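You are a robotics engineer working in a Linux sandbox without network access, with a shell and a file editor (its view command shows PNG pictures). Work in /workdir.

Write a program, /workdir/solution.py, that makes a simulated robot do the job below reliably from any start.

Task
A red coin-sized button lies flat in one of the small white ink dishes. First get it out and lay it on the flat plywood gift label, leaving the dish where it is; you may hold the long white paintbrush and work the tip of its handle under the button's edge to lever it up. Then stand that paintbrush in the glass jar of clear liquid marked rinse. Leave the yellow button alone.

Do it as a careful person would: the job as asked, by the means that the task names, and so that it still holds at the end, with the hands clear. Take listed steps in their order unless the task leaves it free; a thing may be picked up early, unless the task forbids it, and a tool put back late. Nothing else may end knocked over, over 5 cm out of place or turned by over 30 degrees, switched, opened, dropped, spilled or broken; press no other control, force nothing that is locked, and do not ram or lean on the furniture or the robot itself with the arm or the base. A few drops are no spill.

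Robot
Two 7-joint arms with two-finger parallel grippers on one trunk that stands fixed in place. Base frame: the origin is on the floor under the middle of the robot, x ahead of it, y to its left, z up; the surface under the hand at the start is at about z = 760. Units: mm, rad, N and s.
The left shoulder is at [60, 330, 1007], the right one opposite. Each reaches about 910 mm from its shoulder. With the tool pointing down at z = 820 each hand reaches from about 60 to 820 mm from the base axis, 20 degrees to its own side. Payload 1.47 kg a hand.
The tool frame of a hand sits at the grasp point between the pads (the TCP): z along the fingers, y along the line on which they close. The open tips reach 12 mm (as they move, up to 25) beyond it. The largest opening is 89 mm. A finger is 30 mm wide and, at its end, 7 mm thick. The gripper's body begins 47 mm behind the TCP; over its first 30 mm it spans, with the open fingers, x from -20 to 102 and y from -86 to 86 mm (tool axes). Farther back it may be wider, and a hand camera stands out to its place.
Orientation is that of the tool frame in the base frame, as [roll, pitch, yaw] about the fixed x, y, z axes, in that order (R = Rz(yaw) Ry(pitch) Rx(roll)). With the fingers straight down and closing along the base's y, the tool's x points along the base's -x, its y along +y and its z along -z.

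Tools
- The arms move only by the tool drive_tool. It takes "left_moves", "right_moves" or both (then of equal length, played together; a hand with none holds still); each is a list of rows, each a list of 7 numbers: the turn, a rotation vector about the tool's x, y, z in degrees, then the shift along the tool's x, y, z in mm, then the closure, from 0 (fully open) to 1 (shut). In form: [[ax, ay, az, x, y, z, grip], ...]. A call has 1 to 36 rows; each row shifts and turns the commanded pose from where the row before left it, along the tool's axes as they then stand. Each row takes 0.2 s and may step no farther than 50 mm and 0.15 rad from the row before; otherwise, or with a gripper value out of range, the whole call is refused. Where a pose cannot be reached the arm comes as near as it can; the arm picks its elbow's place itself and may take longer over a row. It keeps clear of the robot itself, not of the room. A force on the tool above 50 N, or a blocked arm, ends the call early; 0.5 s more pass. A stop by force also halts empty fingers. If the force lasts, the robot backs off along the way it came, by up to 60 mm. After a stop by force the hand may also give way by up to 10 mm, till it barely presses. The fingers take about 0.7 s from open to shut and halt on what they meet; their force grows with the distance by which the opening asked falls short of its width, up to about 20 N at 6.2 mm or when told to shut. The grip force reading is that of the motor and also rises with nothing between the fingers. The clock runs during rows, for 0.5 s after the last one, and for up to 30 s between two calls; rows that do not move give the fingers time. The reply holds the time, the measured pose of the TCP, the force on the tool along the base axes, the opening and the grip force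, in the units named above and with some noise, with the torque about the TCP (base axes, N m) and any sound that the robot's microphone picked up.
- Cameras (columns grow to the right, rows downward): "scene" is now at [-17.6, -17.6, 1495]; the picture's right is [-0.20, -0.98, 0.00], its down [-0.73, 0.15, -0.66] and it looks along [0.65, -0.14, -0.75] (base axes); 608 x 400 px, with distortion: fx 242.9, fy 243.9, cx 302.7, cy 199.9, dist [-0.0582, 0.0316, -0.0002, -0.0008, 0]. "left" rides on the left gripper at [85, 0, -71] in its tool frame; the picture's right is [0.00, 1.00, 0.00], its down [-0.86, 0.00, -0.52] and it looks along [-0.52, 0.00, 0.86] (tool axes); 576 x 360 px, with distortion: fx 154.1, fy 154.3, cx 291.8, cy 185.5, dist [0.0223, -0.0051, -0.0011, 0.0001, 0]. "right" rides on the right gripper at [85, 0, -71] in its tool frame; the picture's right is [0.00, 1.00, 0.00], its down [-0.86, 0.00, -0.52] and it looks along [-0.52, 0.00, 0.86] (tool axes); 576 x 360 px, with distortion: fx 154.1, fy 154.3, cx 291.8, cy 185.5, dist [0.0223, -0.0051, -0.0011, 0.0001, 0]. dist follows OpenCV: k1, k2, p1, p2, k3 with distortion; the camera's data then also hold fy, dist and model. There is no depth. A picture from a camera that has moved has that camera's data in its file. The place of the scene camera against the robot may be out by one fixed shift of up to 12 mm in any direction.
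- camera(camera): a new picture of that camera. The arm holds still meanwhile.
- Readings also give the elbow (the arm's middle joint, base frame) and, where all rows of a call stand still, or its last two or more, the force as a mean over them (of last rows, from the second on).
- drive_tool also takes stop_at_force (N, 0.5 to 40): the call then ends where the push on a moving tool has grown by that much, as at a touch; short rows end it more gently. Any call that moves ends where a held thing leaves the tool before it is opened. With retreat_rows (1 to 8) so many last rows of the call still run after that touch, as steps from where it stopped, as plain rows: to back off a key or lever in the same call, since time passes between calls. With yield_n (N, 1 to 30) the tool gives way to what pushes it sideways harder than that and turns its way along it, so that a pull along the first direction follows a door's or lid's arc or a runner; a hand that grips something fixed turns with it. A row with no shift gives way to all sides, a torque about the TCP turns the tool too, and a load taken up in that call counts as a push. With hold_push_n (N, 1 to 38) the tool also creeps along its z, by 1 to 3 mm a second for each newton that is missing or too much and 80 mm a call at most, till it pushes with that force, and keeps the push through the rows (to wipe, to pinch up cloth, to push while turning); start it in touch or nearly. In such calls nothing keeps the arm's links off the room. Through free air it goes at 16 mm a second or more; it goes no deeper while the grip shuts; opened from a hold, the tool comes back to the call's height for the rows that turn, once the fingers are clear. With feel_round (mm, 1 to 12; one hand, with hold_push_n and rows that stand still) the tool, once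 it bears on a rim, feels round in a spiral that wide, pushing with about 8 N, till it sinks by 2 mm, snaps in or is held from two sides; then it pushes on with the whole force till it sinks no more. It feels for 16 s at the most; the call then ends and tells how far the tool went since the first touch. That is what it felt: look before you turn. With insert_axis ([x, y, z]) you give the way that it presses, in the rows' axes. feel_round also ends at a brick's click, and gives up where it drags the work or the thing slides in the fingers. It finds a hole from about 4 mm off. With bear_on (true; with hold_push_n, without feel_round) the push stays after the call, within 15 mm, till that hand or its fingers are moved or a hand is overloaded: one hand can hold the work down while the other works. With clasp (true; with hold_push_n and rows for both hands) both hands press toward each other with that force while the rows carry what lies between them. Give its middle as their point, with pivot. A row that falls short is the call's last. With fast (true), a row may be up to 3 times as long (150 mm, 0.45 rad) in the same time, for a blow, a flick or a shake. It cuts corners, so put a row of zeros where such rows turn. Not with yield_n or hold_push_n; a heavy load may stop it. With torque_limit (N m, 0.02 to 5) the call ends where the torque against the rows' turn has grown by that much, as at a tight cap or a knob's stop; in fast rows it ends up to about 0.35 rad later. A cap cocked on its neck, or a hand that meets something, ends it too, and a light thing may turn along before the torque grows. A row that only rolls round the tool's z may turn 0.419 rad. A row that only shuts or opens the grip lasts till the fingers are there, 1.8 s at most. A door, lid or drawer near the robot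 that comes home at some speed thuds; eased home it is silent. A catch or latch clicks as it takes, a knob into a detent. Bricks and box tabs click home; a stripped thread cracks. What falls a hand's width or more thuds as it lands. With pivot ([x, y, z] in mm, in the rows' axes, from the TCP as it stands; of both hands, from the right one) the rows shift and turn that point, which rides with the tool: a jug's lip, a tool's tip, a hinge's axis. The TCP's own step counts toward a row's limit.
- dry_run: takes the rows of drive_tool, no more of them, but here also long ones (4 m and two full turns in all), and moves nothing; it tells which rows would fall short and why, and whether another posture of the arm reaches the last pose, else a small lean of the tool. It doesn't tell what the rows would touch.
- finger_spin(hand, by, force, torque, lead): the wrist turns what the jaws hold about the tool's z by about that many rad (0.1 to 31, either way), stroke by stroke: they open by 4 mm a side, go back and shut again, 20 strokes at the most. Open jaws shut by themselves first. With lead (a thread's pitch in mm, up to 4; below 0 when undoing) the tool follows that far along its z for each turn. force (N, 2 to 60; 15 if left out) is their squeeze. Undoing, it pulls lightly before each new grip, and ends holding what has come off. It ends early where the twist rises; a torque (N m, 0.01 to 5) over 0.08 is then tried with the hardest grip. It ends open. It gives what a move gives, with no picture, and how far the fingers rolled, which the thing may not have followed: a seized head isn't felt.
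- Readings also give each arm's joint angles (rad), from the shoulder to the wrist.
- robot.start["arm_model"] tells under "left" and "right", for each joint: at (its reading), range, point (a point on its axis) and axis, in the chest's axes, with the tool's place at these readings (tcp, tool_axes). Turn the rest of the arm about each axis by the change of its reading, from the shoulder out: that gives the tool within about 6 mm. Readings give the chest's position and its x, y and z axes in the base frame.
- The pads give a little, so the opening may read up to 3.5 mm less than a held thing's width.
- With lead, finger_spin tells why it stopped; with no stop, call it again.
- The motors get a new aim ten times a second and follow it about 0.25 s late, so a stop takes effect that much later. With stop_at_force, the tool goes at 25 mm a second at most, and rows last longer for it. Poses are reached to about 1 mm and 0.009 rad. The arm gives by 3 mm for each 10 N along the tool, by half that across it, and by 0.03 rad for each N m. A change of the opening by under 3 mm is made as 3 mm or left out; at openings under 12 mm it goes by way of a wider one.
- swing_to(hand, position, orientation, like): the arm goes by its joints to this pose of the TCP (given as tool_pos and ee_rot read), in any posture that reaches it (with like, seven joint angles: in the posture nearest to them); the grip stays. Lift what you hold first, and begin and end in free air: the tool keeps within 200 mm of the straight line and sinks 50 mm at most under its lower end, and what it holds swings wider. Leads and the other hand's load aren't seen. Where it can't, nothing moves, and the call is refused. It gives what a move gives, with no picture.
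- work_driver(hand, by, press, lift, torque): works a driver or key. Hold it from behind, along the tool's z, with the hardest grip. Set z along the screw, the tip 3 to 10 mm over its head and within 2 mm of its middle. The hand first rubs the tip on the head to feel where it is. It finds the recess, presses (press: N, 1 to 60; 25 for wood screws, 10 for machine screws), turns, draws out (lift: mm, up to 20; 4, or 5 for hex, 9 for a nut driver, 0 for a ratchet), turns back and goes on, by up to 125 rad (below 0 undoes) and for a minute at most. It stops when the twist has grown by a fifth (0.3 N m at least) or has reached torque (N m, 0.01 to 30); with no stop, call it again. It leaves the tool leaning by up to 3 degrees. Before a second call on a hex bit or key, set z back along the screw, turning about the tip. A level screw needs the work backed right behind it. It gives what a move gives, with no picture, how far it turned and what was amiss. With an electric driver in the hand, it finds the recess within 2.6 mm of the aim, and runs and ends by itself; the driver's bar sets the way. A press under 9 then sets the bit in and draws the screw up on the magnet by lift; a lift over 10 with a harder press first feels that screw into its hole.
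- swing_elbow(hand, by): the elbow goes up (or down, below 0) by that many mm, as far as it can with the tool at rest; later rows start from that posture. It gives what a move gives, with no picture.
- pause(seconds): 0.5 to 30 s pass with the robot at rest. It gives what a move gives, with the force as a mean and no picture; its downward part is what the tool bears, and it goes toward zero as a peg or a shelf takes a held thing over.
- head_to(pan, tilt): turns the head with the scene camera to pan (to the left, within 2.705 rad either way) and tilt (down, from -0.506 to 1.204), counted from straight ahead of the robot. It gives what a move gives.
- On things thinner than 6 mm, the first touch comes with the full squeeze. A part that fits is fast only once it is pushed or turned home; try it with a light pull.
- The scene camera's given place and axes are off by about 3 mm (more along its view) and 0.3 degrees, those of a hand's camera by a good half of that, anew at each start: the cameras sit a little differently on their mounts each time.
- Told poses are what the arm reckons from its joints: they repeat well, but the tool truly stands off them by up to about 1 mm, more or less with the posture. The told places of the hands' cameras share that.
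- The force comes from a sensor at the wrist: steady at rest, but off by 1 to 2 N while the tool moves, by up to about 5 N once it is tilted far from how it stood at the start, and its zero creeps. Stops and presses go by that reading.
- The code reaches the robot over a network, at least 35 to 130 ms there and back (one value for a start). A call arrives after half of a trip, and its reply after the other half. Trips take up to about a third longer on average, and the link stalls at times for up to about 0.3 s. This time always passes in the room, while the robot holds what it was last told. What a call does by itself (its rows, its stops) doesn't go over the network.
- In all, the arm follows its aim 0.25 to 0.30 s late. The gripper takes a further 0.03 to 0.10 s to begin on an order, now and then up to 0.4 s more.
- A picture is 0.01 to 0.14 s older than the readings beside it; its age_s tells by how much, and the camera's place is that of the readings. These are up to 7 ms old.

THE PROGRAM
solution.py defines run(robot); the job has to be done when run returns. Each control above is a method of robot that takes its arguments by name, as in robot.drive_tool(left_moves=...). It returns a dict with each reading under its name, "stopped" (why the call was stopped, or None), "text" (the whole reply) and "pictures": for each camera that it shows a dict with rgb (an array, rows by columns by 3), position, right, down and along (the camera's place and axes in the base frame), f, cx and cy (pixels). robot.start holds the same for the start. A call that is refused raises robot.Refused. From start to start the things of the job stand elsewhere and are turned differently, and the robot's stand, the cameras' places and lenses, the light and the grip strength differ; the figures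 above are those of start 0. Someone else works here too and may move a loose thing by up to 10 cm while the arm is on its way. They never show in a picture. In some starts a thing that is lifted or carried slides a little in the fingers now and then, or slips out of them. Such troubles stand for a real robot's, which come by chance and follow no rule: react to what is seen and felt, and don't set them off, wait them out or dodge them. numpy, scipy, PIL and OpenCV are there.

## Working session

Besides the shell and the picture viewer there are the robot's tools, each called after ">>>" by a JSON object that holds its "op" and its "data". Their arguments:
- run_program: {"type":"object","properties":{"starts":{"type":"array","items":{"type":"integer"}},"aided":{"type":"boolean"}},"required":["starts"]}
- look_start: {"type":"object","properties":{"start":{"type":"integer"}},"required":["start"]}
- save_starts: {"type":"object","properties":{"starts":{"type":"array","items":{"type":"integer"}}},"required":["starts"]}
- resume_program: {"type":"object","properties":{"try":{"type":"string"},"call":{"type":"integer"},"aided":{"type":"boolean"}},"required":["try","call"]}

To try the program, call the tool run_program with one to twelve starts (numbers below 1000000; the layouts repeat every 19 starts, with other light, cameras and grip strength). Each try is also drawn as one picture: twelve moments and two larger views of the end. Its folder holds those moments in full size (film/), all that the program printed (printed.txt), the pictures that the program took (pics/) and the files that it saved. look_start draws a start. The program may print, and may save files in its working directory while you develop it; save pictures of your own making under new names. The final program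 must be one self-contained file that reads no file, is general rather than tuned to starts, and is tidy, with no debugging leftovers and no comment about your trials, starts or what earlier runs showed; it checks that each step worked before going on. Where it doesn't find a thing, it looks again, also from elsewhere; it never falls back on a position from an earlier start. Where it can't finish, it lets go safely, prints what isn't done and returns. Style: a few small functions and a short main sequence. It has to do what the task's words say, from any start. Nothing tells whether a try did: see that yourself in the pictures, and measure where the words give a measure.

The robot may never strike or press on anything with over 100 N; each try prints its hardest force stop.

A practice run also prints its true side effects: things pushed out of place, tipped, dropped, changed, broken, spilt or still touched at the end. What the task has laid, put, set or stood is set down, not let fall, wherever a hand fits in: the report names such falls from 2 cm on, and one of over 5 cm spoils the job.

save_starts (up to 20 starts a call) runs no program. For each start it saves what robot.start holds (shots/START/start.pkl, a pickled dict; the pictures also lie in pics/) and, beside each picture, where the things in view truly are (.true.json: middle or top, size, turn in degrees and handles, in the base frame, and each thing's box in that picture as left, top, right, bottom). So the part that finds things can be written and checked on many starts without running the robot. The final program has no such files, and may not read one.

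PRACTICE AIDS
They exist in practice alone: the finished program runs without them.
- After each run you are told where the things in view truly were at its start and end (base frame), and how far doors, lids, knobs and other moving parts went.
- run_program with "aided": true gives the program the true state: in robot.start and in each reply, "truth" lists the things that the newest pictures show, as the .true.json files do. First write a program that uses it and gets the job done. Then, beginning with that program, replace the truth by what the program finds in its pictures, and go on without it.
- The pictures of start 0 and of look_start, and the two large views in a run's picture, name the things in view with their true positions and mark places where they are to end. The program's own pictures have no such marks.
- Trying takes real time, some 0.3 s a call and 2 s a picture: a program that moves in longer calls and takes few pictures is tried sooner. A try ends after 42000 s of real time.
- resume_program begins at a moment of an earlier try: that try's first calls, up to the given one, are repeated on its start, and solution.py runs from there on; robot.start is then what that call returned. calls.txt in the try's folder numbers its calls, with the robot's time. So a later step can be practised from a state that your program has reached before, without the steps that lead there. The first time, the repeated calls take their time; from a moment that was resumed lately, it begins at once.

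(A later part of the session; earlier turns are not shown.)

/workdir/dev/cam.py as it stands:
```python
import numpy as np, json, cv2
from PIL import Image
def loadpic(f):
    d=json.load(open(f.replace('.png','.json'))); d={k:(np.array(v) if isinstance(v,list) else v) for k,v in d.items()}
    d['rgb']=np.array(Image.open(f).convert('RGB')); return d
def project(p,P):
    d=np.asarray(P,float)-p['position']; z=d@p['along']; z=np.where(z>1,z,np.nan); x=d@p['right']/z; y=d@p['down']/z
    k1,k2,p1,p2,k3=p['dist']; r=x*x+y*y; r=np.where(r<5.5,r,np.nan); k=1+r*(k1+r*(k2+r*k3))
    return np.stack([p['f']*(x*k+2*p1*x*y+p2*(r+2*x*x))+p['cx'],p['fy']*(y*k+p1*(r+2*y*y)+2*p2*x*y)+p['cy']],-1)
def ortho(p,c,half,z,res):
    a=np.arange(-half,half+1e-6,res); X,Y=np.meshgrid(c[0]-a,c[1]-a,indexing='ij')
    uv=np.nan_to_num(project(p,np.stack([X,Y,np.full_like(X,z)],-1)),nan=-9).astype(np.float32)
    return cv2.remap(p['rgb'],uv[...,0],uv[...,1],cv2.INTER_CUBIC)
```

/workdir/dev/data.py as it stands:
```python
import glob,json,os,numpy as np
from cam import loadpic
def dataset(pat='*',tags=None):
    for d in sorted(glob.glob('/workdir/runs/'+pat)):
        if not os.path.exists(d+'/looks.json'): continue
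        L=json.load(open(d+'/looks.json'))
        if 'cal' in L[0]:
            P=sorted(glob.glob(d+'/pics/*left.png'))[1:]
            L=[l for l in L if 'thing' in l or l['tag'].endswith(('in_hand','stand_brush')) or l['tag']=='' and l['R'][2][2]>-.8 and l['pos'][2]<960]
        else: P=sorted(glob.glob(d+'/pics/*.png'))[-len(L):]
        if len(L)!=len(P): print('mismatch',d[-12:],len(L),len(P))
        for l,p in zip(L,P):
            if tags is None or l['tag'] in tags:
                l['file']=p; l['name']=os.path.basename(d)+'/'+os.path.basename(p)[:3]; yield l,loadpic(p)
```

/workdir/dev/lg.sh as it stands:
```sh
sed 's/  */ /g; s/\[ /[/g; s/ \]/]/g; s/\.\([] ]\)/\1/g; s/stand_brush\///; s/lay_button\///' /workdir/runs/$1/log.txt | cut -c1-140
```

>>> {"op": "run_program", "data": {"starts": [0,1,2,5,11,13,15,16], "aided": true}}

```text
start 0: the program ran to its end; ended at 120 s after 76 calls; force stops 0; side effects: none; picture: runs/015_start0/film.png
truly, at the start (base frame, mm): red two-hole button middle [749.0, 84.0, 768.0], turned -90.0 degrees; plywood gift label middle [304.0, 13.0, 761.0], turned 20.0 degrees; white filbert brush middle [711.0, 27.0, 767.0], turned 47.0 degrees; rinse jar middle [349.0, -199.0, 792.0], turned -13.0 degrees; yellow two-hole button middle [400.0, -50.0, 762.0], turned -90.0 degrees; platform lid middle [611.0, 279.0, 774.0], turned to -0.2 degrees (shut 0.0, open 172.0); stamping platform middle [612.0, 281.0, 769.0], turned -90.0 degrees; unglazed tile coaster middle [590.0, -385.0, 764.0], turned -90.0 degrees; dish of thinned peach ink middle [749.0, 84.0, 769.0], turned -90.0 degrees; black ink cube lid middle [750.0, 260.0, 776.0], turned -90.0 degrees; black ink cube middle [750.0, 260.0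, 768.0], turned -90.0 degrees; grey foam cleaning dauber middle [630.0, -470.0, 795.0], turned -90.0 degrees; three-colour ink swatch middle [782.0, 165.0, 761.0], its own corners [[750.0, 196.0, 760.0], [750.0, 133.0, 762.0], [813.0, 133.0, 762.0], [813.0, 196.0, 760.0]], 100% lying open
truly, at the end (base frame, mm): red two-hole button middle [310.0, 14.0, 765.0], turned -123.0 degrees; plywood gift label middle [304.0, 13.0, 761.0], turned 20.0 degrees; white filbert brush middle [394.0, -185.0, 852.0], turned -68.0 degrees; rinse jar middle [349.0, -199.0, 792.0], turned -13.0 degrees; yellow two-hole button middle [400.0, -50.0, 762.0], turned -90.0 degrees; unglazed tile coaster middle [590.0, -385.0, 764.0], turned -90.0 degrees
truly, parts that move: platform lid turns from 0 (shut) to 172 (open) degrees: -0.2 at the start, -0.2 to -0.2 on the way, -0.2 at the end; spray pump slides from 0 (shut) to 6 (open) mm: -0 at the start, -0 to -0 on the way, -0 at the end

start 1: the program ran to its end; ended at 117 s after 77 calls; force stops 0; side effects: none; picture: runs/015_start1/film.png
truly, at the start (base frame, mm): red two-hole button middle [749.0, 34.0, 768.0], turned -90.0 degrees; plywood gift label middle [314.0, -16.0, 761.0], turned 45.0 degrees; white filbert brush middle [711.0, -23.0, 767.0], turned 47.0 degrees; rinse jar middle [489.0, -179.0, 792.0], turned -84.0 degrees; yellow two-hole button middle [400.0, -100.0, 762.0], turned -90.0 degrees; unglazed tile coaster middle [590.0, -435.0, 764.0], turned -90.0 degrees; platform lid middle [611.0, 229.0, 774.0], turned to -0.2 degrees (shut 0.0, open 172.0)
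truly, at the end (base frame, mm): red two-hole button middle [317.0, -17.0, 765.0], turned -120.0 degrees; plywood gift label middle [314.0, -16.0, 761.0], turned 45.0 degrees; white filbert brush middle [529.0, -156.0, 853.0], turned -59.0 degrees; rinse jar middle [489.0, -179.0, 792.0], turned -84.0 degrees; yellow two-hole button middle [400.0, -100.0, 762.0], turned -90.0 degrees; unglazed tile coaster middle [590.0, -435.0, 764.0], turned -90.0 degrees; rose ink cap middle [816.0, -257.0, 843.0], turned -90.0 degrees; spray pump middle [810.0, -323.0, 858.0], slid to -0.0 (shut 0.0, open 6.0); stained paper towel middle [758.0, -103.0, 762.0], its own corners [[611.0, -15.0, 762.0], [620.0, -204.0, 762.0], [905.0, -190.0, 762.0], [896.0, -2.0, 762.0]], 100% lying open; craft mat middle [761.0, -105.0, 761.0], turned -90.0 degrees; white card middle [762.0, -99.0, 763.0], its own corners [[708.0, -30.0, 763.0], [708.0, -169.0, 763.0], [816.0, -169.0, 763.0], [816.0, -30.0, 763.0]], 100% lying open; rose ink bottle middle [816.0, -257.0, 811.0], turned -90.0 degrees; clean mixing dish middle [710.0, -435.0, 767.0], turned -90.0 degrees; grey foam cleaning dauber middle [630.0, -520.0, 795.0], turned -90.0 degrees; alcohol spray bottle middle [810.0, -323.0, 803.0], turned -90.0 degrees; peach ink cap middle [858.0, -261.0, 843.0], turned -90.0 degrees
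truly, parts that move: platform lid turns from 0 (shut) to 172 (open) degrees: -0.2 at the start, -0.2 to -0.2 on the way, -0.2 at the end; spray pump slides from 0 (shut) to 6 (open) mm: -0 at the start, -0 to -0 on the way, -0 at the end

start 2: the program ran to its end; ended at 458 s after 243 calls; force stops 0; side effects: none; picture: runs/015_start2/film.png
truly, at the start (base frame, mm): red two-hole button middle [699.0, 34.0, 768.0], turned -90.0 degrees; plywood gift label middle [311.0, 58.0, 761.0], turned -14.0 degrees; white filbert brush middle [661.0, -23.0, 767.0], turned 47.0 degrees; rinse jar middle [501.0, -38.0, 792.0], turned 70.0 degrees; yellow two-hole button middle [350.0, -100.0, 762.0], turned -90.0 degrees; platform lid middle [561.0, 229.0, 774.0], turned to -0.2 degrees (shut 0.0, open 172.0); stamping platform middle [562.0, 231.0, 769.0], turned -90.0 degrees; stained paper towel middle [708.0, -102.0, 762.0], its own corners [[562.0, -14.0, 762.0], [570.0, -203.0, 762.0], [854.0, -191.0, 762.0], [847.0, -2.0, 762.0]], 100% lying open; craft mat middle [711.0, -105.0, 761.0], turned -90.0 degrees; white card middle [712.0, -99.0, 763.0], its own corners [[659.0, -29.0, 762.0], [658.0, -169.0, 763.0], [766.0, -169.0, 763.0], [767.0, -30.0, 763.0]], 100% lying open; rose ink cap middle [766.0, -257.0, 843.0], turned -90.0 degrees; unglazed tile coaster middle [540.0, -435.0, 764.0], turned -90.0 degrees; spray pump middle [760.0, -323.0, 858.0], slid to -0.0 (shut 0.0, open 6.0); black ink cube lid middle [700.0, 210.0, 776.0], turned -90.0 degrees; black ink cube middle [700.0, 210.0, 768.0], turned -90.0 degrees; dish of thinned peach ink middle [699.0, 34.0, 769.0], turned -90.0 degrees
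truly, at the end (base frame, mm): red two-hole button middle [312.0, 57.0, 765.0], turned -112.0 degrees; plywood gift label middle [311.0, 58.0, 761.0], turned -14.0 degrees; white filbert brush middle [550.0, -49.0, 853.0], turned -70.0 degrees; rinse jar middle [506.0, -31.0, 792.0], turned 51.0 degrees; platform lid middle [561.0, 229.0, 774.0], turned to -0.2 degrees (shut 0.0, open 172.0); stamping platform middle [562.0, 231.0, 769.0], turned -90.0 degrees; sponge middle [570.0, 530.0, 776.0]; black ink cube lid middle [700.0, 210.0, 776.0], turned -90.0 degrees; black ink cube middle [700.0, 210.0, 768.0], turned -90.0 degrees; ink pad middle [724.0, 330.0, 767.0], turned -90.0 degrees
truly, parts that move: platform lid turns from 0 (shut) to 172 (open) degrees: -0.2 at the start, -0.2 to -0.2 on the way, -0.2 at the end; spray pump slides from 0 (shut) to 6 (open) mm: -0 at the start, -0 to -0 on the way, -0 at the end
Setback: the brush does not stand in the jar.
Setback: the white brush was not found.
Setback: the white brush was not found.
Setback: the white brush was not found.
Setback: the white brush was not found.
Setback: the white brush was not found.
Setback: the white brush was not found.
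Setback: the white brush was not found.
Setback: the white brush was not found.
Setback: the white brush was not found.
Setback: the white brush was not found.
Setback: the white brush was not found.
Not done: the brush is not in the jar.

start 5: the program ran to its end; ended at 111 s after 74 calls; force stops 0; side effects: none; picture: runs/015_start5/film.png
truly, at the start (base frame, mm): red two-hole button middle [699.0, 134.0, 768.0], turned -90.0 degrees; plywood gift label middle [360.0, 258.0, 761.0], turned -134.0 degrees; white filbert brush middle [661.0, 77.0, 767.0], turned 47.0 degrees; rinse jar middle [473.0, 55.0, 792.0], turned -51.0 degrees; yellow two-hole button middle [350.0, 0.0, 762.0], turned -90.0 degrees; platform lid middle [561.0, 329.0, 774.0], turned to -0.2 degrees (shut 0.0, open 172.0); stamping platform middle [562.0, 331.0, 769.0], turned -90.0 degrees; stained paper towel middle [708.0, -2.0, 762.0], its own corners [[562.0, 86.0, 762.0], [570.0, -103.0, 762.0], [855.0, -91.0, 762.0], [847.0, 98.0, 762.0]], 100% lying open; craft mat middle [711.0, -5.0, 761.0], turned -90.0 degrees; white card middle [712.0, 1.0, 763.0], its own corners [[659.0, 71.0, 762.0], [658.0, -69.0, 763.0], [766.0, -69.0, 763.0], [767.0, 70.0, 763.0]], 100% lying open; unglazed tile coaster middle [540.0, -335.0, 764.0], turned -90.0 degrees; rose ink cap middle [766.0, -157.0, 843.0], turned -90.0 degrees
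truly, at the end (base frame, mm): red two-hole button middle [359.0, 246.0, 765.0], turned 56.0 degrees; plywood gift label middle [360.0, 258.0, 761.0], turned -134.0 degrees; white filbert brush middle [503.0, 91.0, 852.0], turned -46.0 degrees; rinse jar middle [473.0, 55.0, 792.0], turned -51.0 degrees; yellow two-hole button middle [350.0, 0.0, 762.0], turned -90.0 degrees; stained paper towel middle [708.0, -2.0, 762.0], its own corners [[562.0, 87.0, 762.0], [570.0, -102.0, 762.0], [854.0, -91.0, 762.0], [847.0, 98.0, 762.0]], 100% lying open; white card middle [712.0, 1.0, 763.0], its own corners [[659.0, 72.0, 763.0], [658.0, -68.0, 763.0], [766.0, -69.0, 763.0], [767.0, 71.0, 763.0]], 100% lying open; craft mat middle [711.0, -5.0, 761.0], turned -90.0 degrees; dish of thinned peach ink middle [699.0, 134.0, 769.0], turned -90.0 degrees; platform lid middle [561.0, 329.0, 774.0], turned to -0.2 degrees (shut 0.0, open 172.0); rose ink cap middle [766.0, -157.0, 843.0], turned -90.0 degrees; stamping platform middle [562.0, 331.0, 769.0], turned -90.0 degrees; three-colour ink swatch middle [732.0, 215.0, 761.0], its own corners [[700.0, 246.0, 760.0], [700.0, 183.0, 762.0], [763.0, 183.0, 762.0], [763.0, 246.0, 760.0]], 100% lying open; rose ink bottle middle [766.0, -157.0, 811.0], turned -90.0 degrees; dish of thinned rose ink middle [793.0, 131.0, 769.0], turned -90.0 degrees; peach ink cap middle [808.0, -161.0, 843.0], turned -90.0 degrees
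truly, parts that move: platform lid turns from 0 (shut) to 172 (open) degrees: -0.2 at the start, -0.2 to -0.2 on the way, -0.2 at the end; spray pump slides from 0 (shut) to 6 (open) mm: -0 at the start, -0 to -0 on the way, -0 at the end

start 11: the program ran to its end; ended at 115 s after 76 calls; force stops 0; side effects: none; picture: runs/015_start11/film.png
truly, at the start (base frame, mm): red two-hole button middle [749.0, 134.0, 768.0], turned -90.0 degrees; plywood gift label middle [498.0, 74.0, 761.0], turned 158.0 degrees; white filbert brush middle [711.0, 77.0, 767.0], turned 47.0 degrees; rinse jar middle [320.0, 58.0, 792.0], turned -28.0 degrees; yellow two-hole button middle [400.0, 0.0, 762.0], turned -90.0 degrees; platform lid middle [611.0, 329.0, 774.0], turned to -0.2 degrees (shut 0.0, open 172.0); stamping platform middle [612.0, 331.0, 769.0], turned -90.0 degrees
truly, at the end (base frame, mm): red two-hole button middle [501.0, 74.0, 765.0], turned -105.0 degrees; plywood gift label middle [498.0, 74.0, 761.0], turned 158.0 degrees; white filbert brush middle [359.0, 83.0, 853.0], turned -55.0 degrees; rinse jar middle [320.0, 58.0, 792.0], turned -28.0 degrees; yellow two-hole button middle [400.0, 0.0, 762.0], turned -90.0 degrees
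truly, parts that move: platform lid turns from 0 (shut) to 172 (open) degrees: -0.2 at the start, -0.2 to -0.2 on the way, -0.2 at the end; spray pump slides from 0 (shut) to 6 (open) mm: -0 at the start, -0 to -0 on the way, -0 at the end

start 13: the program ran to its end; ended at 116 s after 74 calls; force stops 0; side effects: none; picture: runs/015_start13/film.png
truly, at the start (base frame, mm): red two-hole button middle [699.0, 84.0, 768.0], turned -90.0 degrees; plywood gift label middle [449.0, -19.0, 761.0], turned 32.0 degrees; white filbert brush middle [661.0, 27.0, 767.0], turned 47.0 degrees; rinse jar middle [392.0, 111.0, 792.0], turned 170.0 degrees; yellow two-hole button middle [350.0, -50.0, 762.0], turned -90.0 degrees; platform lid middle [561.0, 279.0, 774.0], turned to -0.2 degrees (shut 0.0, open 172.0); stamping platform middle [562.0, 281.0, 769.0], turned -90.0 degrees
truly, at the end (base frame, mm): red two-hole button middle [451.0, -21.0, 765.0], turned -111.0 degrees; plywood gift label middle [449.0, -19.0, 761.0], turned 32.0 degrees; white filbert brush middle [425.0, 144.0, 852.0], turned -41.0 degrees; rinse jar middle [392.0, 111.0, 792.0], turned 170.0 degrees; yellow two-hole button middle [350.0, -50.0, 762.0], turned -90.0 degrees; platform lid middle [561.0, 279.0, 774.0], turned to -0.2 degrees (shut 0.0, open 172.0); stamping platform middle [562.0, 281.0, 769.0], turned -90.0 degrees; dish of thinned peach ink middle [699.0, 84.0, 769.0], turned -90.0 degrees
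truly, parts that move: platform lid turns from 0 (shut) to 172 (open) degrees: -0.2 at the start, -0.2 to -0.2 on the way, -0.2 at the end

start 15: the program ran to its end; ended at 126 s after 75 calls; force stops 0; side effects: none; picture: runs/015_start15/film.png
truly, at the start (base frame, mm): red two-hole button middle [749.0, 34.0, 768.0], turned -90.0 degrees; plywood gift label middle [416.0, -188.0, 761.0], turned -55.0 degrees; white filbert brush middle [711.0, -23.0, 767.0], turned 47.0 degrees; rinse jar middle [408.0, -318.0, 792.0], turned 177.0 degrees; yellow two-hole button middle [400.0, -100.0, 762.0], turned -90.0 degrees; unglazed tile coaster middle [590.0, -435.0, 764.0], turned -90.0 degrees; sponge middle [620.0, 530.0, 776.0]
truly, at the end (base frame, mm): red two-hole button middle [417.0, -190.0, 765.0], turned -122.0 degrees; plywood gift label middle [416.0, -188.0, 761.0], turned -55.0 degrees; white filbert brush middle [455.0, -319.0, 852.0], turned -85.0 degrees; rinse jar middle [408.0, -318.0, 792.0], turned 177.0 degrees; yellow two-hole button middle [400.0, -100.0, 762.0], turned -90.0 degrees; unglazed tile coaster middle [590.0, -435.0, 764.0], turned -90.0 degrees; grey foam cleaning dauber middle [630.0, -520.0, 795.0], turned -90.0 degrees; clean mixing dish middle [710.0, -435.0, 767.0], turned -90.0 degrees; felt ink dauber middle [690.0, -520.0, 795.0], turned -90.0 degrees
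truly, parts that move: platform lid turns from 0 (shut) to 172 (open) degrees: -0.2 at the start, -0.2 to -0.2 on the way, -0.2 at the end; spray pump slides from 0 (shut) to 6 (open) mm: -0 at the start, -0 to -0 on the way, -0 at the end

start 16: the program ran to its end; ended at 120 s after 74 calls; force stops 0; side effects: none; picture: runs/015_start16/film.png
truly, at the start (base frame, mm): red two-hole button middle [749.0, 34.0, 768.0], turned -90.0 degrees; plywood gift label middle [515.0, 79.0, 761.0], turned 8.0 degrees; white filbert brush middle [711.0, -22.0, 767.0], turned 47.0 degrees; rinse jar middle [486.0, -339.0, 792.0], turned -145.0 degrees; yellow two-hole button middle [400.0, -100.0, 762.0], turned -90.0 degrees; sponge middle [620.0, 530.0, 776.0]
truly, at the end (base frame, mm): red two-hole button middle [517.0, 78.0, 765.0], turned -96.0 degrees; plywood gift label middle [515.0, 79.0, 761.0], turned 7.0 degrees; white filbert brush middle [462.0, -384.0, 854.0], turned 157.0 degrees; rinse jar middle [486.0, -339.0, 792.0], turned -145.0 degrees; unglazed tile coaster middle [590.0, -435.0, 764.0], turned -90.0 degrees; yellow two-hole button middle [400.0, -100.0, 762.0], turned -90.0 degrees; grey foam cleaning dauber middle [630.0, -520.0, 795.0], turned -90.0 degrees; clean mixing dish middle [710.0, -435.0, 767.0], turned -90.0 degrees; felt ink dauber middle [690.0, -520.0, 795.0], turned -90.0 degrees; rose ink bottle middle [816.0, -257.0, 811.0], turned -90.0 degrees; stained paper towel middle [758.0, -102.0, 762.0], its own corners [[613.0, -12.0, 762.0], [619.0, -201.0, 762.0], [904.0, -192.0, 762.0], [897.0, -3.0, 762.0]], 100% lying open; craft mat middle [761.0, -105.0, 761.0], turned -90.0 degrees; white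 card middle [762.0, -99.0, 763.0], its own corners [[709.0, -28.0, 763.0], [707.0, -168.0, 763.0], [815.0, -169.0, 763.0], [817.0, -30.0, 763.0]], 100% lying open
truly, parts that move: platform lid turns from 0 (shut) to 172 (open) degrees: -0.2 at the start, -0.2 to -0.2 on the way, -0.2 at the end
```

```bash
cd /workdir && sh dev/lg.sh 015_start2 | sed -n '/SEE brush/,$p' | tail -n +1 | awk '/SETBACK the white/{exit} {print}' | tail -n 62; echo ======; sh dev/lg.sh 015_start5 | grep -n -A14 -m1 'set_down'
```

```text
182 335.7 grip [380.4 299.5 1040.1] [-180 0 -5] w 25.8 0.1 F [-0.2 0.1 0.2] 
183 339.7 find [668.2 -28 900.3] [-180 -1 -42] w 25.8 0.0 F [0 -0.1 -0.5] 
 SEE brush 130 0.21 [806.2 62.1] 314 err [320.5 134.5]
185 342.3 find/candidates [530.1 21.3 1038.1] [180 -30 -33] w 25.8 0.0 F [0.7 -0.3 0.3] 
 SEE brush 450 0.29 [772.8 -243.5] 353 err [287.2 -171.1]
187 347.2 find/candidates [333.8 223 1039.1] [-180 -15 -21] w 25.8 0.1 F [0.5 -0.2 0.2] 
 SEE brush 450 0.22 [561 151.1] 190 err [75.4 223.5]
189 350.6 find/candidates [371.2 -11.6 1036.9] [180 -30 -47] w 25.8 0.0 F [0.9 0 0.4] 
 SEE brush 450 0.14 [744.7 280.7] 20 err [259.1 353.1]
191 354.5 find/candidates [531.5 -131.1 1036.7] [-180 -30 -45] w 25.8 0.2 F [0.5 0.4 0.4] 
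 SEE brush 450 0.25 [612.1 134.7] 169 err [126.4 207.1]
193 359.8 find/candidates [447.3 223.9 1035.9] [180 -30 -15] w 25.8 0.1 F [0.7 0.4 -0.1] 
 SEE brush 450 0.12 [530.4 144.5] 14 err [44.8 217]
195 363.8 find/candidates [379.2 299.6 1040.1] [180 0 -5] w 25.8 0.1 F [0.1 0.2 0] 
 SEE brush 450 0.31 [507.9 150.9] 346 err [22.3 223.4]
197 365.3 grip [379.5 299.3 1040.1] [180 0 -5] w 25.8 0.1 F [0.2 0.3 0.1] 
198 370.0 find [666.6 -28.8 899.2] [-180 0 -43] w 25.8 0.1 F [0.7 -0.2 -0.1] 
 SEE brush 130 0.17 [805 63.6] 317 err [319.4 136.1]
200 373.2 find/candidates [529.5 22.3 1035.2] [180 -30 -33] w 25.8 0.0 F [0.3 0 0.2] 
 SEE brush 450 0.3 [796.2 -243.8] 181 err [310.6 -171.3]
202 378.2 find/candidates [334.6 224 1037.2] [-180 -16 -22] w 25.8 0.0 F [0.4 -0.1 0.4] 
 SEE brush 450 0.23 [561.6 151.1] 190 err [76 223.5]
204 381.6 find/candidates [371.4 -11.7 1037.1] [180 -30 -47] w 25.8 0.1 F [0.1 -0.2 0] 
 SEE brush 450 0.14 [744.8 280.6] 21 err [259.1 353]
206 385.4 find/candidates [531.6 -131.3 1036.2] [-180 -30 -45] w 25.8 0.1 F [0.7 0.1 0.4] 
 SEE brush 450 0.19 [583.3 311.2] 14 err [97.7 383.6]
208 390.5 find/candidates [444.4 222.8 1035.4] [180 -30 -15] w 25.8 0.1 F [0 -0.4 0.3] 
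 SEE brush 450 0.15 [536.3 144.4] 14 err [50.7 216.8]
210 394.2 find/candidates [381.1 300.9 1040.8] [180 0 -5] w 25.8 0.0 F [0.5 0.1 -0.2] 
 SEE brush 450 0.31 [508.1 150.8] 346 err [22.5 223.2]
212 395.8 grip [381 300.6 1040.7] [180 0 -5] w 25.8 0.0 F [0.6 0.2 0] 
213 399.9 find [668.1 -28 899.4] [-180 0 -43] w 25.8 0.1 F [0.9 -0.4 -0.2] 
 SEE brush 130 0.23 [805.1 62.1] 317 err [319.5 134.6]
215 402.3 find/candidates [527.5 20.6 1036.7] [-180 -30 -33] w 25.8 0.0 F [0.5 -0.9 0.5] 
 SEE brush 450 0.29 [802.8 -259.2] 235 err [317.2 -186.8]
217 407.2 find/candidates [335.3 223.3 1039.5] [180 -15 -22] w 25.8 0.0 F [0.7 -0.1 -0.2] 
 SEE brush 450 0.21 [561.6 151.1] 190 err [75.9 223.6]
219 410.5 find/candidates [372.1 -11.1 1037.5] [-180 -30 -47] w 25.8 0.0 F [0.3 0.4 0.1] 
 SEE brush 450 0.11 [752.3 283.4] 347 err [266.7 355.8]
221 415.1 find/candidates [531 -130.8 1036.7] [180 -30 -44] w 25.8 0.0 F [0.4 0 0] 
 SEE brush 450 0.21 [580.4 311.4] 14 err [94.8 383.9]
223 420.1 find/candidates [447.7 223.7 1037.4] [-180 -30 -16] w 25.8 0.0 F [0.3 0 0] 
 SEE brush 450 0.14 [533.1 144.9] 13 err [47.5 217.3]
225 424.9 find/candidates [380.5 299 1039.8] [-180 0 -5] w 25.8 0.0 F [0.4 0.3 0.1] 
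 SEE brush 450 0.3 [508.1 150.8] 347 err [22.4 223.2]
227 426.5 withdraw/rise [380.5 299 1039.9] [-180 0 -5] w 25.8 0.2 F [0.4 0.4 0.1] 
228 427.4 grip [380.5 299 1039.9] [-180 0 -5] w 25.8 0.1 F [0.4 0.1 0.2] 
229 431.3 find [667.7 -27.7 899.8] [-180 0 -42] w 25.8 0.0 F [0.6 -0.9 0.1] 
 SEE brush 130 0.21 [805.6 62.2] 315 err [320 134.6]
231 433.7 find/candidates [529.1 21.2 1035.6] [180 -30 -33] w 25.8 0.0 F [0.1 -0.3 0.5] 
 SEE brush 450 0.32 [802.6 -259.3] 234 err [316.9 -186.8]
233 438.4 find/candidates [333.7 222.3 1039.7] [-180 -15 -22] w 25.8 0.0 F [0.4 -0.1 0.6] 
 SEE brush 450 0.22 [560.6 151.1] 190 err [74.9 223.6]
235 441.7 find/candidates [372 -10.8 1036.8] [180 -30 -47] w 25.8 0.1 F [0.8 -0.4 0.4] 
 SEE brush 450 0.11 [744.9 280.4] 20 err [259.3 352.9]
237 446.4 find/candidates [530.9 -130.3 1037.2] [180 -30 -44] w 25.8 0.0 F [0.8 -0.4 0.1] 
 SEE brush 450 0.2 [578.1 312.7] 14 err [92.5 385.1]
239 452.4 find/candidates [450.2 223.3 1036.6] [-180 -30 -16] w 25.8 0.1 F [0.6 0.2 0] 
 SEE brush 450 0.16 [508.5 144.5] 13 err [22.8 217]
241 457.1 find/candidates [379.5 300 1040.2] [-180 0 -5] w 25.8 0.0 F [0.3 0.2 -0.2] 
 SEE brush 450 0.32 [508 150.8] 347 err [22.4 223.3]
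END {'btn': ([312, 57, 765], -112, 0), 'label': ([311, 58, 761], -14, 0), 'brush': ([550, -49, 853], -70, 139), 'jar': ([506, -31, 792], 51,
======
45:34 56.0 set_down/land [361.1 257.6 858.8] [180 0 -13] w 23.5 14.6 F [-0.3 -0.1 0.1] 
46- T btn([362, 257, 835], -86, 1)
47-35 58.0 set_down/land [360.5 257.4 825.7] [180 0 -14] w 22.8 0.7 F [0 0.3 -0.2] stopped in row 8 (left hand): the held thing left the tool; 
48- T btn([359, 246, 765], 56, 180)
49-36 59.4 set_down/let_go/grip [360.3 257.7 825.5] [180 0 -14] w 26.0 0.1 F [0.1 0.2 -0.2] 
50-37 60.2 set_down [360.4 257.9 826.8] [180 0 -14] w 26.0 0.0 F [-0.2 0 -0.2] 
51-38 61.7 set_down/grip [360.4 257.9 826.8] [180 0 -14] w 28.8 0.0 F [0 0.1 -0.4] 
52-39 62.7 set_down/rise [360.7 258.2 865.3] [180 0 -13] w 28.8 0.0 F [0.4 -0.4 -0.5] 
53-40 63.6 find [360.7 258.2 864.9] [180 0 -14] w 28.8 0.0 F [0.3 -0.2 -0.4] 
54- SEE label 130 0.9 [361.2 258.1] 48 err [1.2 0.1]
55-42 64.7 find [360.7 258.2 864.8] [180 0 -14] w 28.8 0.1 F [0.2 -0.2 -0.4] 
56- SEE btn 130 1.03 [360.2 246.3] 0 err [1.2 0.3]
57-44 66.2 grip [359.8 258.2 865] [180 0 -14] w 26.0 0.0 F [0.1 -0.1 0] 
58-45 69.8 find [668 69.9 899] [-180 0 -43] w 26.0 0.1 F [-0.2 0.3 0.2] 
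59- SEE brush 130 0.95 [711.6 29.9] 317 err [0.5 -0.4]
```

View /workdir/runs/015_start2/film.png

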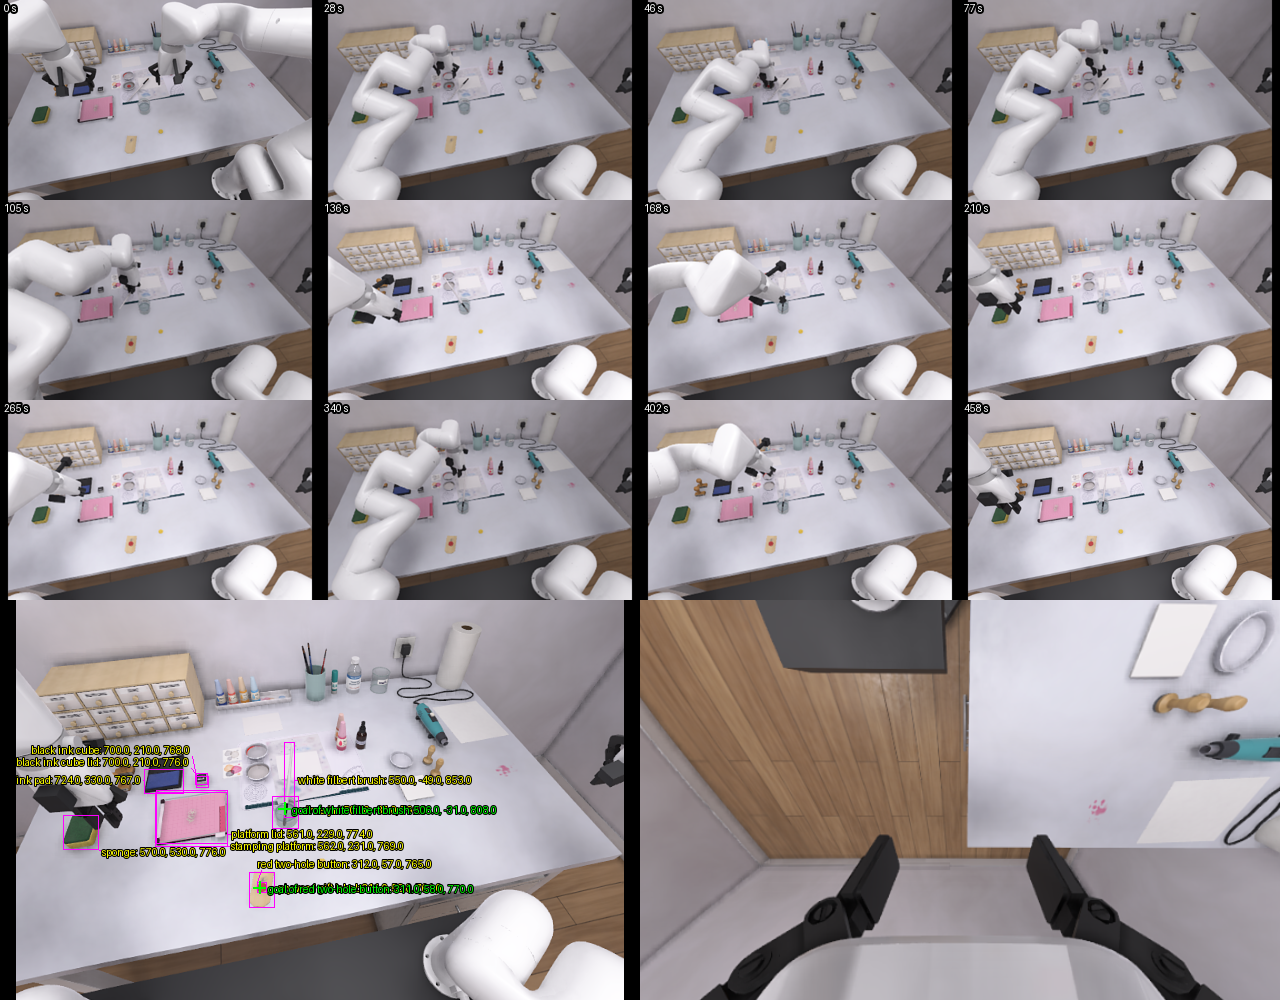

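```bash
cd /workdir && sh dev/lg.sh 015_start2 | grep -B32 -A6 'SETBACK the brush does' | cut -c1-170; sh dev/lg.sh 015_start2 | grep -n 'jar' | head -20; sh dev/lg.sh 015_start5 | sed -n '18,44p'
```

```text
50 89.3 pick_up [667.1 -28.1 788.6] [-180 -1 -43] w 27.0 0.1 F [0.6 -0.1 -0.1] 
51 90.2 pick_up [667.3 -28.3 788.8] [-180 -1 -43] w 27.0 0.0 F [0.6 0.1 -0.1] 
52 91.7 pick_up/grip [667.3 -28.2 788.8] [-180 -1 -43] w 23.9 0.0 F [0.4 -0.2 0.1] 
53 92.6 pick_up/grip [667.2 -28.2 788.8] [-180 -1 -43] w 20.1 0.1 F [0.6 -0.1 0] 
54 94.0 pick_up/grip [667.2 -28.2 788.8] [-180 -1 -43] w 16.7 0.1 F [0.6 0.1 0] 
55 95.5 pick_up/grip [667.2 -28.2 788.7] [-180 -1 -43] w 14.1 0.0 F [0.5 0 -0.1] 
56 97.0 pick_up/grip [667.2 -28.2 788.7] [-180 -1 -43] w 10.6 0.1 F [0.6 0 0] 
57 98.7 pick_up/touch [667.3 -28.2 787.9] [-180 -1 -43] w 10.6 0.0 F [0.4 -0.1 0.8] TOUCH
58 99.8 pick_up/grip [667.2 -28.3 787.9] [-180 -1 -43] w 9.9 17.9 F [0.4 -0.2 0.5] 
 T brush([660, -23, 767], 47, 89)
59 101.5 rise [667.6 -28.3 802.3] [-180 -1 -43] w 9.9 18.4 F [0.3 -0.1 -0.9] 
 T brush([660, -23, 782], 47, 89)
60 103.2 rise [667 -27.7 899] [-180 -1 -43] w 9.9 18.6 F [0.4 -0.1 -0.1] 
 T brush([660, -23, 878], 47, 89)
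61 104.9 find [547.6 15.6 900.5] [180 0 -33] w 9.9 19.3 F [0.5 -0.6 -0.3] 
 T brush([540, 20, 880], 57, 90)
 SEE jar 130 1.3 [502.6 -37.5] 0 err [1.6 0.5]
 HAND [105.8 0 17.9] -2.0
64 dry ok
 HAND [105.9 0 17.8] -2.0
66 110.5 [530.6 -13 950.4] [180 59 -140] w 9.9 19.1 F [0.6 0.1 0.4] 
 T brush([548, 1, 948], -50, 149)
 T brush([547, 0, 948], -50, 149)
 HAND [107.6 0 4.4] -9.1
68 111.5 [531.2 -14.8 949.8] [-180 66 -139] w 9.9 18.3 F [1.2 0.1 -0.2] 
 T brush([548, -1, 950], -50, 156)
69 116.0 [517.6 -24.8 869.2] [180 66 -140] w 9.9 18.6 F [1 0.7 1] TOUCH
 T brush([535, -11, 870], -50, 155)
70 117.5 let_go/grip [517.5 -24.8 869.2] [180 66 -140] w 12.2 0.1 F [0.8 0.4 0.5] 
 T brush([536, -7, 852], -55, 139)
71 118.6 grip [517.5 -24.8 869.2] [180 66 -140] w 30.0 0.2 F [0.9 0.5 0.6] 
72 119.9 [468.2 -66.4 898.6] [180 66 -140] w 30.0 0.1 F [1 0.3 0.1] 
!!! SETBACK the brush does not stand in the jar
74 121.8 withdraw/rise [468.5 -66.2 1024.7] [180 66 -140] w 30.0 0.1 F [0.9 0.3 0] 
75 123.3 grip [468.6 -66.2 1024.5] [180 66 -140] w 25.8 0.1 F [0.8 0.3 0] 
76 128.3 find [667.8 -28.7 900.6] [-180 0 -43] w 25.8 0.2 F [0.3 -0.1 -0.1] 
 SEE brush 130 0.19 [806.2 62.2] 315 err [326.3 108.5]
78 130.8 find/candidates [528.9 21.4 1036.3] [180 -30 -33] w 25.8 0.0 F [0.3 0.1 0] 
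 SEE brush 450 0.3 [803.2 -258.6] 234 err [323.4 -212.3]
1: T btn([699, 34, 768], -90, 0) label([311, 58, 761], -14, 0) brush([661, -23, 767], 47, 89) jar([501, -38, 792], 70, 0) yel([350, -100, 762]
9: SEE jar 450 0.87 [500.9 -37.8] 0 err [-0.1 0.2]
11: SEE jar 130 1.33 [503.2 -37.4] 0 err [2.2 0.6]
78: SEE jar 130 1.3 [502.6 -37.5] 0 err [1.6 0.5]
94:!!! SETBACK the brush does not stand in the jar
113: T brush([550, -49, 853], -69, 139) jar([506, -31, 792], 51, 0)
266:END {'btn': ([312, 57, 765], -112, 0), 'label': ([311, 58, 761], -14, 0), 'brush': ([550, -49, 853], -70, 139), 'jar': ([506, -31, 792], 51,
 SEE brush 130 0.94 [711.4 29.9] 317 err [0.3 -0.3]
16 27.5 free_button/find/candidates [528.4 21.1 1036] [180 -30 -33] w 88.8 0.1 F [-0.8 0.3 0.6] 
 SEE btn 450 0.84 [700.9 133.8] 0 err [1.9 -0.2]
18 30.2 free_button/find [702.6 133.3 866] [180 0 -17] w 88.8 0.0 F [-0.2 -0.2 -0.2] 
 SEE btn 130 0.96 [698.6 134.8] 0 err [-0.4 0.8]
 SEE dish 75 0.97 [699 134] 0 err [0 -0]
21 32.7 grip [702.6 133.9 865.3] [180 0 -17] w 30.8 0.1 F [-0.4 -0.1 0.2] 
22 33.5 pick_up/land [698 135 863.4] [-180 0 -17] w 30.8 0.0 F [0.2 0.1 0.2] 
23 36.8 pick_up/land [698.2 135.3 802.7] [-180 0 -17] w 30.8 0.0 F [-0.1 0.5 0.2] 
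24 42.2 pick_up/land/touch [698.5 135.5 790] [-180 0 -17] w 30.8 0.0 F [-0.1 0 0.2] TOUCH
 T btn([699, 134, 767], -90, 0)
25 43.2 pick_up [698.7 135.3 791] [-180 0 -17] w 30.8 0.0 F [-0.2 -0.1 0.1] 
 T btn([699, 134, 768], -90, 0)
26 44.6 pick_up/grip [698.5 134.9 790.9] [-180 1 -17] w 28.0 0.1 F [-0.1 -0.5 -0.1] 
27 46.0 pick_up/grip [698.5 135 790.9] [-180 1 -17] w 24.8 0.1 F [-0.1 -0.4 -0.3] 
28 47.4 pick_up/touch [698.6 135 790.6] [-180 1 -17] w 24.8 0.2 F [-0.2 -0.2 0.2] TOUCH
 T btn([699, 134, 767], -90, 0)
29 48.4 pick_up/grip [698.7 135 790.8] [-180 1 -17] w 23.5 17.1 F [0.1 -0.1 0.2] 
 T btn([699, 134, 768], -90, 0)
30 50.1 rise [698.7 134.8 804.5] [-180 1 -17] w 23.5 17.2 F [-0.3 0 0] 
 T btn([699, 134, 781], -90, 0)
31 51.9 rise [697.5 134.9 865.1] [-180 1 -17] w 23.5 14.9 F [-0.1 -0.1 -0.3] 
 T btn([698, 134, 842], -89, 0)
32 55.0 find [360.5 259.3 862.8] [-180 0 -14] w 23.5 14.5 F [0 0.2 0.1] 
 T btn([361, 259, 839], -87, 1)
 T btn([362, 259, 840], -87, 1)
 SEE label 130 0.88 [360.6 258.1] 48 err [0.6 0.1]
```

```bash
cd /workdir && ls runs/015_start2/pics | head -60 | tr '\n' ' '; ls runs/015_start2; sed -n 60,80p runs/015_start2/calls.txt | cut -c1-150; cat dev/ds2.py
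```

```text
000_left.json 000_left.png 000_right.json 000_right.png 000_scene.json 000_scene.png 004_left.json 004_left.png 006_left.json 006_left.png 009_left.json 009_left.png 011_left.json 011_left.png 013_left.json 013_left.png 016_left.json 016_left.png 018_left.json 018_left.png 021_left.json 021_left.png 022_left.json 022_left.png 039_left.json 039_left.png 051_left.json 051_left.png 053_left.json 053_left.png 057_left.json 057_left.png 076_left.json 076_left.png 077_left.json 077_left.png 080_left.json 080_left.png 082_left.json 082_left.png 090_left.json 090_left.png 095_left.json 095_left.png 097_left.json 097_left.png 100_left.json 100_left.png 102_left.json 102_left.png 104_left.json 104_left.png 107_left.json 107_left.png 109_left.json 109_left.png 113_left.json 113_left.png 115_left.json 115_left.png calls.txt
film
film.png
log.txt
looks.json
pics
printed.txt
solution.py
60 103.2 s drive_tool
61 104.9 s drive_tool
62 105.0 s camera
63 105.2 s camera
64 105.4 s dry_run
65 105.5 s camera
66 110.5 s drive_tool
67 110.6 s camera
68 111.5 s drive_tool
69 116.0 s drive_tool
70 117.5 s drive_tool
71 118.6 s drive_tool
72 119.9 s drive_tool
73 120.0 s camera
74 121.8 s drive_tool
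75 123.3 s drive_tool
76 128.3 s drive_tool
77 128.4 s camera
78 130.8 s drive_tool
79 131.0 s camera
80 135.7 s drive_tool
from data import *
from final import *
np.set_printoptions(precision=1,suppress=True,linewidth=220)
def views(pat,thing=None,span=None):
    for l,p in dataset(pat):
        if 'cal' in l and (thing is None or l.get('thing')==thing) and (span is None or l.get('span')==span):
            yield l,p,View(p,np.array(l['R'])@l['cal'])
def orth(p,v,c,half=50,z=766,res=.4):
    from cam import ortho
    q=dict(p); q['position']=v.origin
    return ortho(q,c,half,z,res)
def sheet(ims,cols,out='/workdir/v.png'):
    ims=list(ims)
    while len(ims)%cols: ims.append(0*ims[0])
    cv2.imwrite(out,np.vstack([np.hstack(ims[i:i+cols]) for i in range(0,len(ims),cols)])[...,::-1])
```

```bash
cd /workdir && python3 -c "
import cv2,numpy as np
d='runs/015_start2/pics/'
ims=[cv2.imread(d+n+'_left.png') for n in ('080','082','090','095')]
ims=[cv2.resize(i[60:300,168:408],None,fx=2.4,fy=2.4,interpolation=cv2.INTER_CUBIC) for i in ims]
cv2.imwrite('v.png',np.vstack([np.hstack(ims[:2]),np.hstack(ims[2:])]))"; cat dev/data.py
```

```text
import glob,json,os,numpy as np
from cam import loadpic
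def dataset(pat='*',tags=None):
    for d in sorted(glob.glob('/workdir/runs/'+pat)):
        if not os.path.exists(d+'/looks.json'): continue
        L=json.load(open(d+'/looks.json'))
        if 'cal' in L[0]:
            P=sorted(glob.glob(d+'/pics/*left.png'))[1:]
            L=[l for l in L if 'thing' in l or l['tag'].endswith(('in_hand','stand_brush')) or l['tag']=='' and l['R'][2][2]>-.8 and l['pos'][2]<960]
        else: P=sorted(glob.glob(d+'/pics/*.png'))[-len(L):]
        if len(L)!=len(P): print('mismatch',d[-12:],len(L),len(P))
        for l,p in zip(L,P):
            if tags is None or l['tag'] in tags:
                l['file']=p; l['name']=os.path.basename(d)+'/'+os.path.basename(p)[:3]; yield l,loadpic(p)
```

View /workdir/v.png

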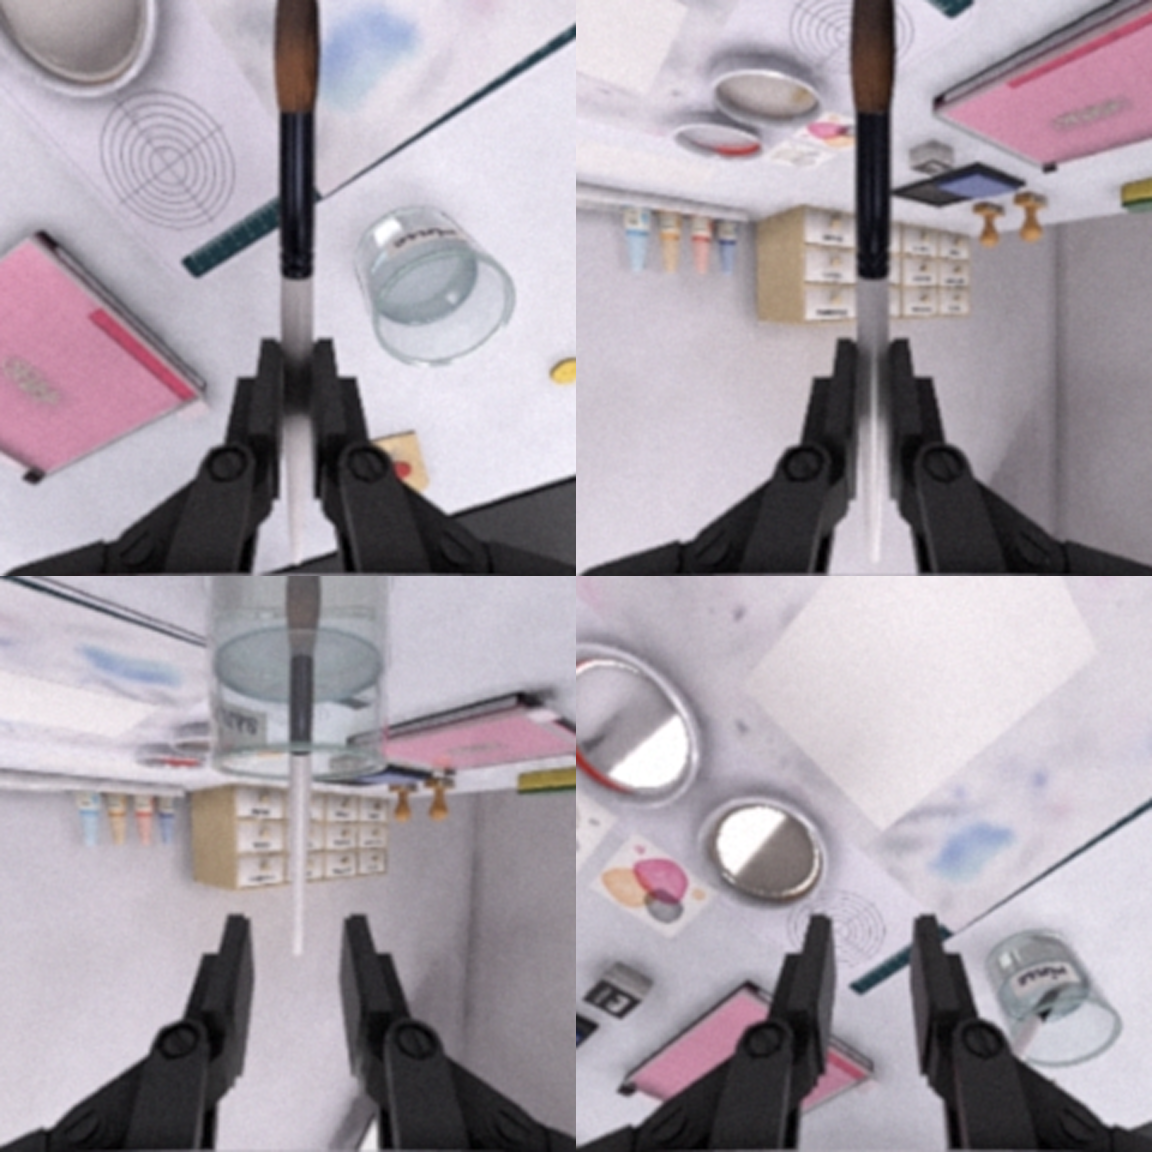

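```bash
cd /workdir && python3 -c "
import cv2,numpy as np
d='runs/015_start2/pics/'
ims=[cv2.imread(d+n+'_left.png') for n in ('080','082')]
ims=[cv2.resize(i[0:200,222:362],None,fx=4,fy=4,interpolation=cv2.INTER_CUBIC) for i in ims]
cv2.imwrite('v.png',np.hstack(ims))"; grep -h HAND runs/01[015]*/log.txt | sed 's/  */ /g' | awk '{printf "%s|", $0} END{print ""}' | sed 's/ HAND //g; s/\[ //g; s/\[//g; s/\]//g'
```

```text
104.7 0. 25.2 2.0|104.8 0. 25.2 2.0|104.6 0. 25.8 2.4|103.9 0. 17.9 -2.0|104. 0. 18.5 -1.6|103.7 0. 18.4 -1.7|104. 0. 20.9 -0.3|104.1 0. 20.9 -0.4|104.3 0. 18.5 -1.7|103.2 0. 28.  3.6|103.4 0. 27.7 3.5|102.5 0. 27.9 3.5|103.7 0. 18.5 -1.7|104.2 0. 17.  -2.5|104.7 0. 18.  -1.9|104.9 0. 28.2 3.7|105.2 0. 27.8 3.4|104.7 0. 28.6 3.9|103.9 0. 15.3 -3.4|104. 0. 15.5 -3.3|104.4 0. 16.  -3.0|103.9 0. 19.1 -1.3|103.9 0. 19.3 -1.2|105. 0. 15.7 -3.2|103.6 0. 18.4 -1.7|103.7 0. 18.1 -1.9|103.2 0. 18.  -2.0|105. 0. 27.8 3.4|105. 0. 28. 3.5|105. 0. 27.8 3.4|106.1 0. 28.1 3.6|106.1 0. 28.2 3.6|106.7 0. 27.9 3.4|103.7 0. 40.7 10.5|103.7 0. 40.6 10.4|103. 0. 38. 9.1|104.9 0. 18.4 -1.7|104.8 0. 18.6 -1.6|105.2 0. 18.2 -1.8|105.3 0. 17.8 -2.0|105.5 0. 17.7 -2.0|104.9 0. 17.2 -2.4|103.9 0. 37.4 8.7|103.8 0. 37.3 8.6|105.5 0. 36.5 8.1|103.9 0. 37.4 8.7|104. 0. 36.9 8.4|104.5 0. 34.6 7.1|105.8 0. 17.9 -2.0|105.9 0. 17.8 -2.0|107.6 0. 4.4 -9.1|103.2 0. 18.6 -1.6|103.3 0. 18.7 -1.6|103.7 0. 18.8 -1.5|
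```

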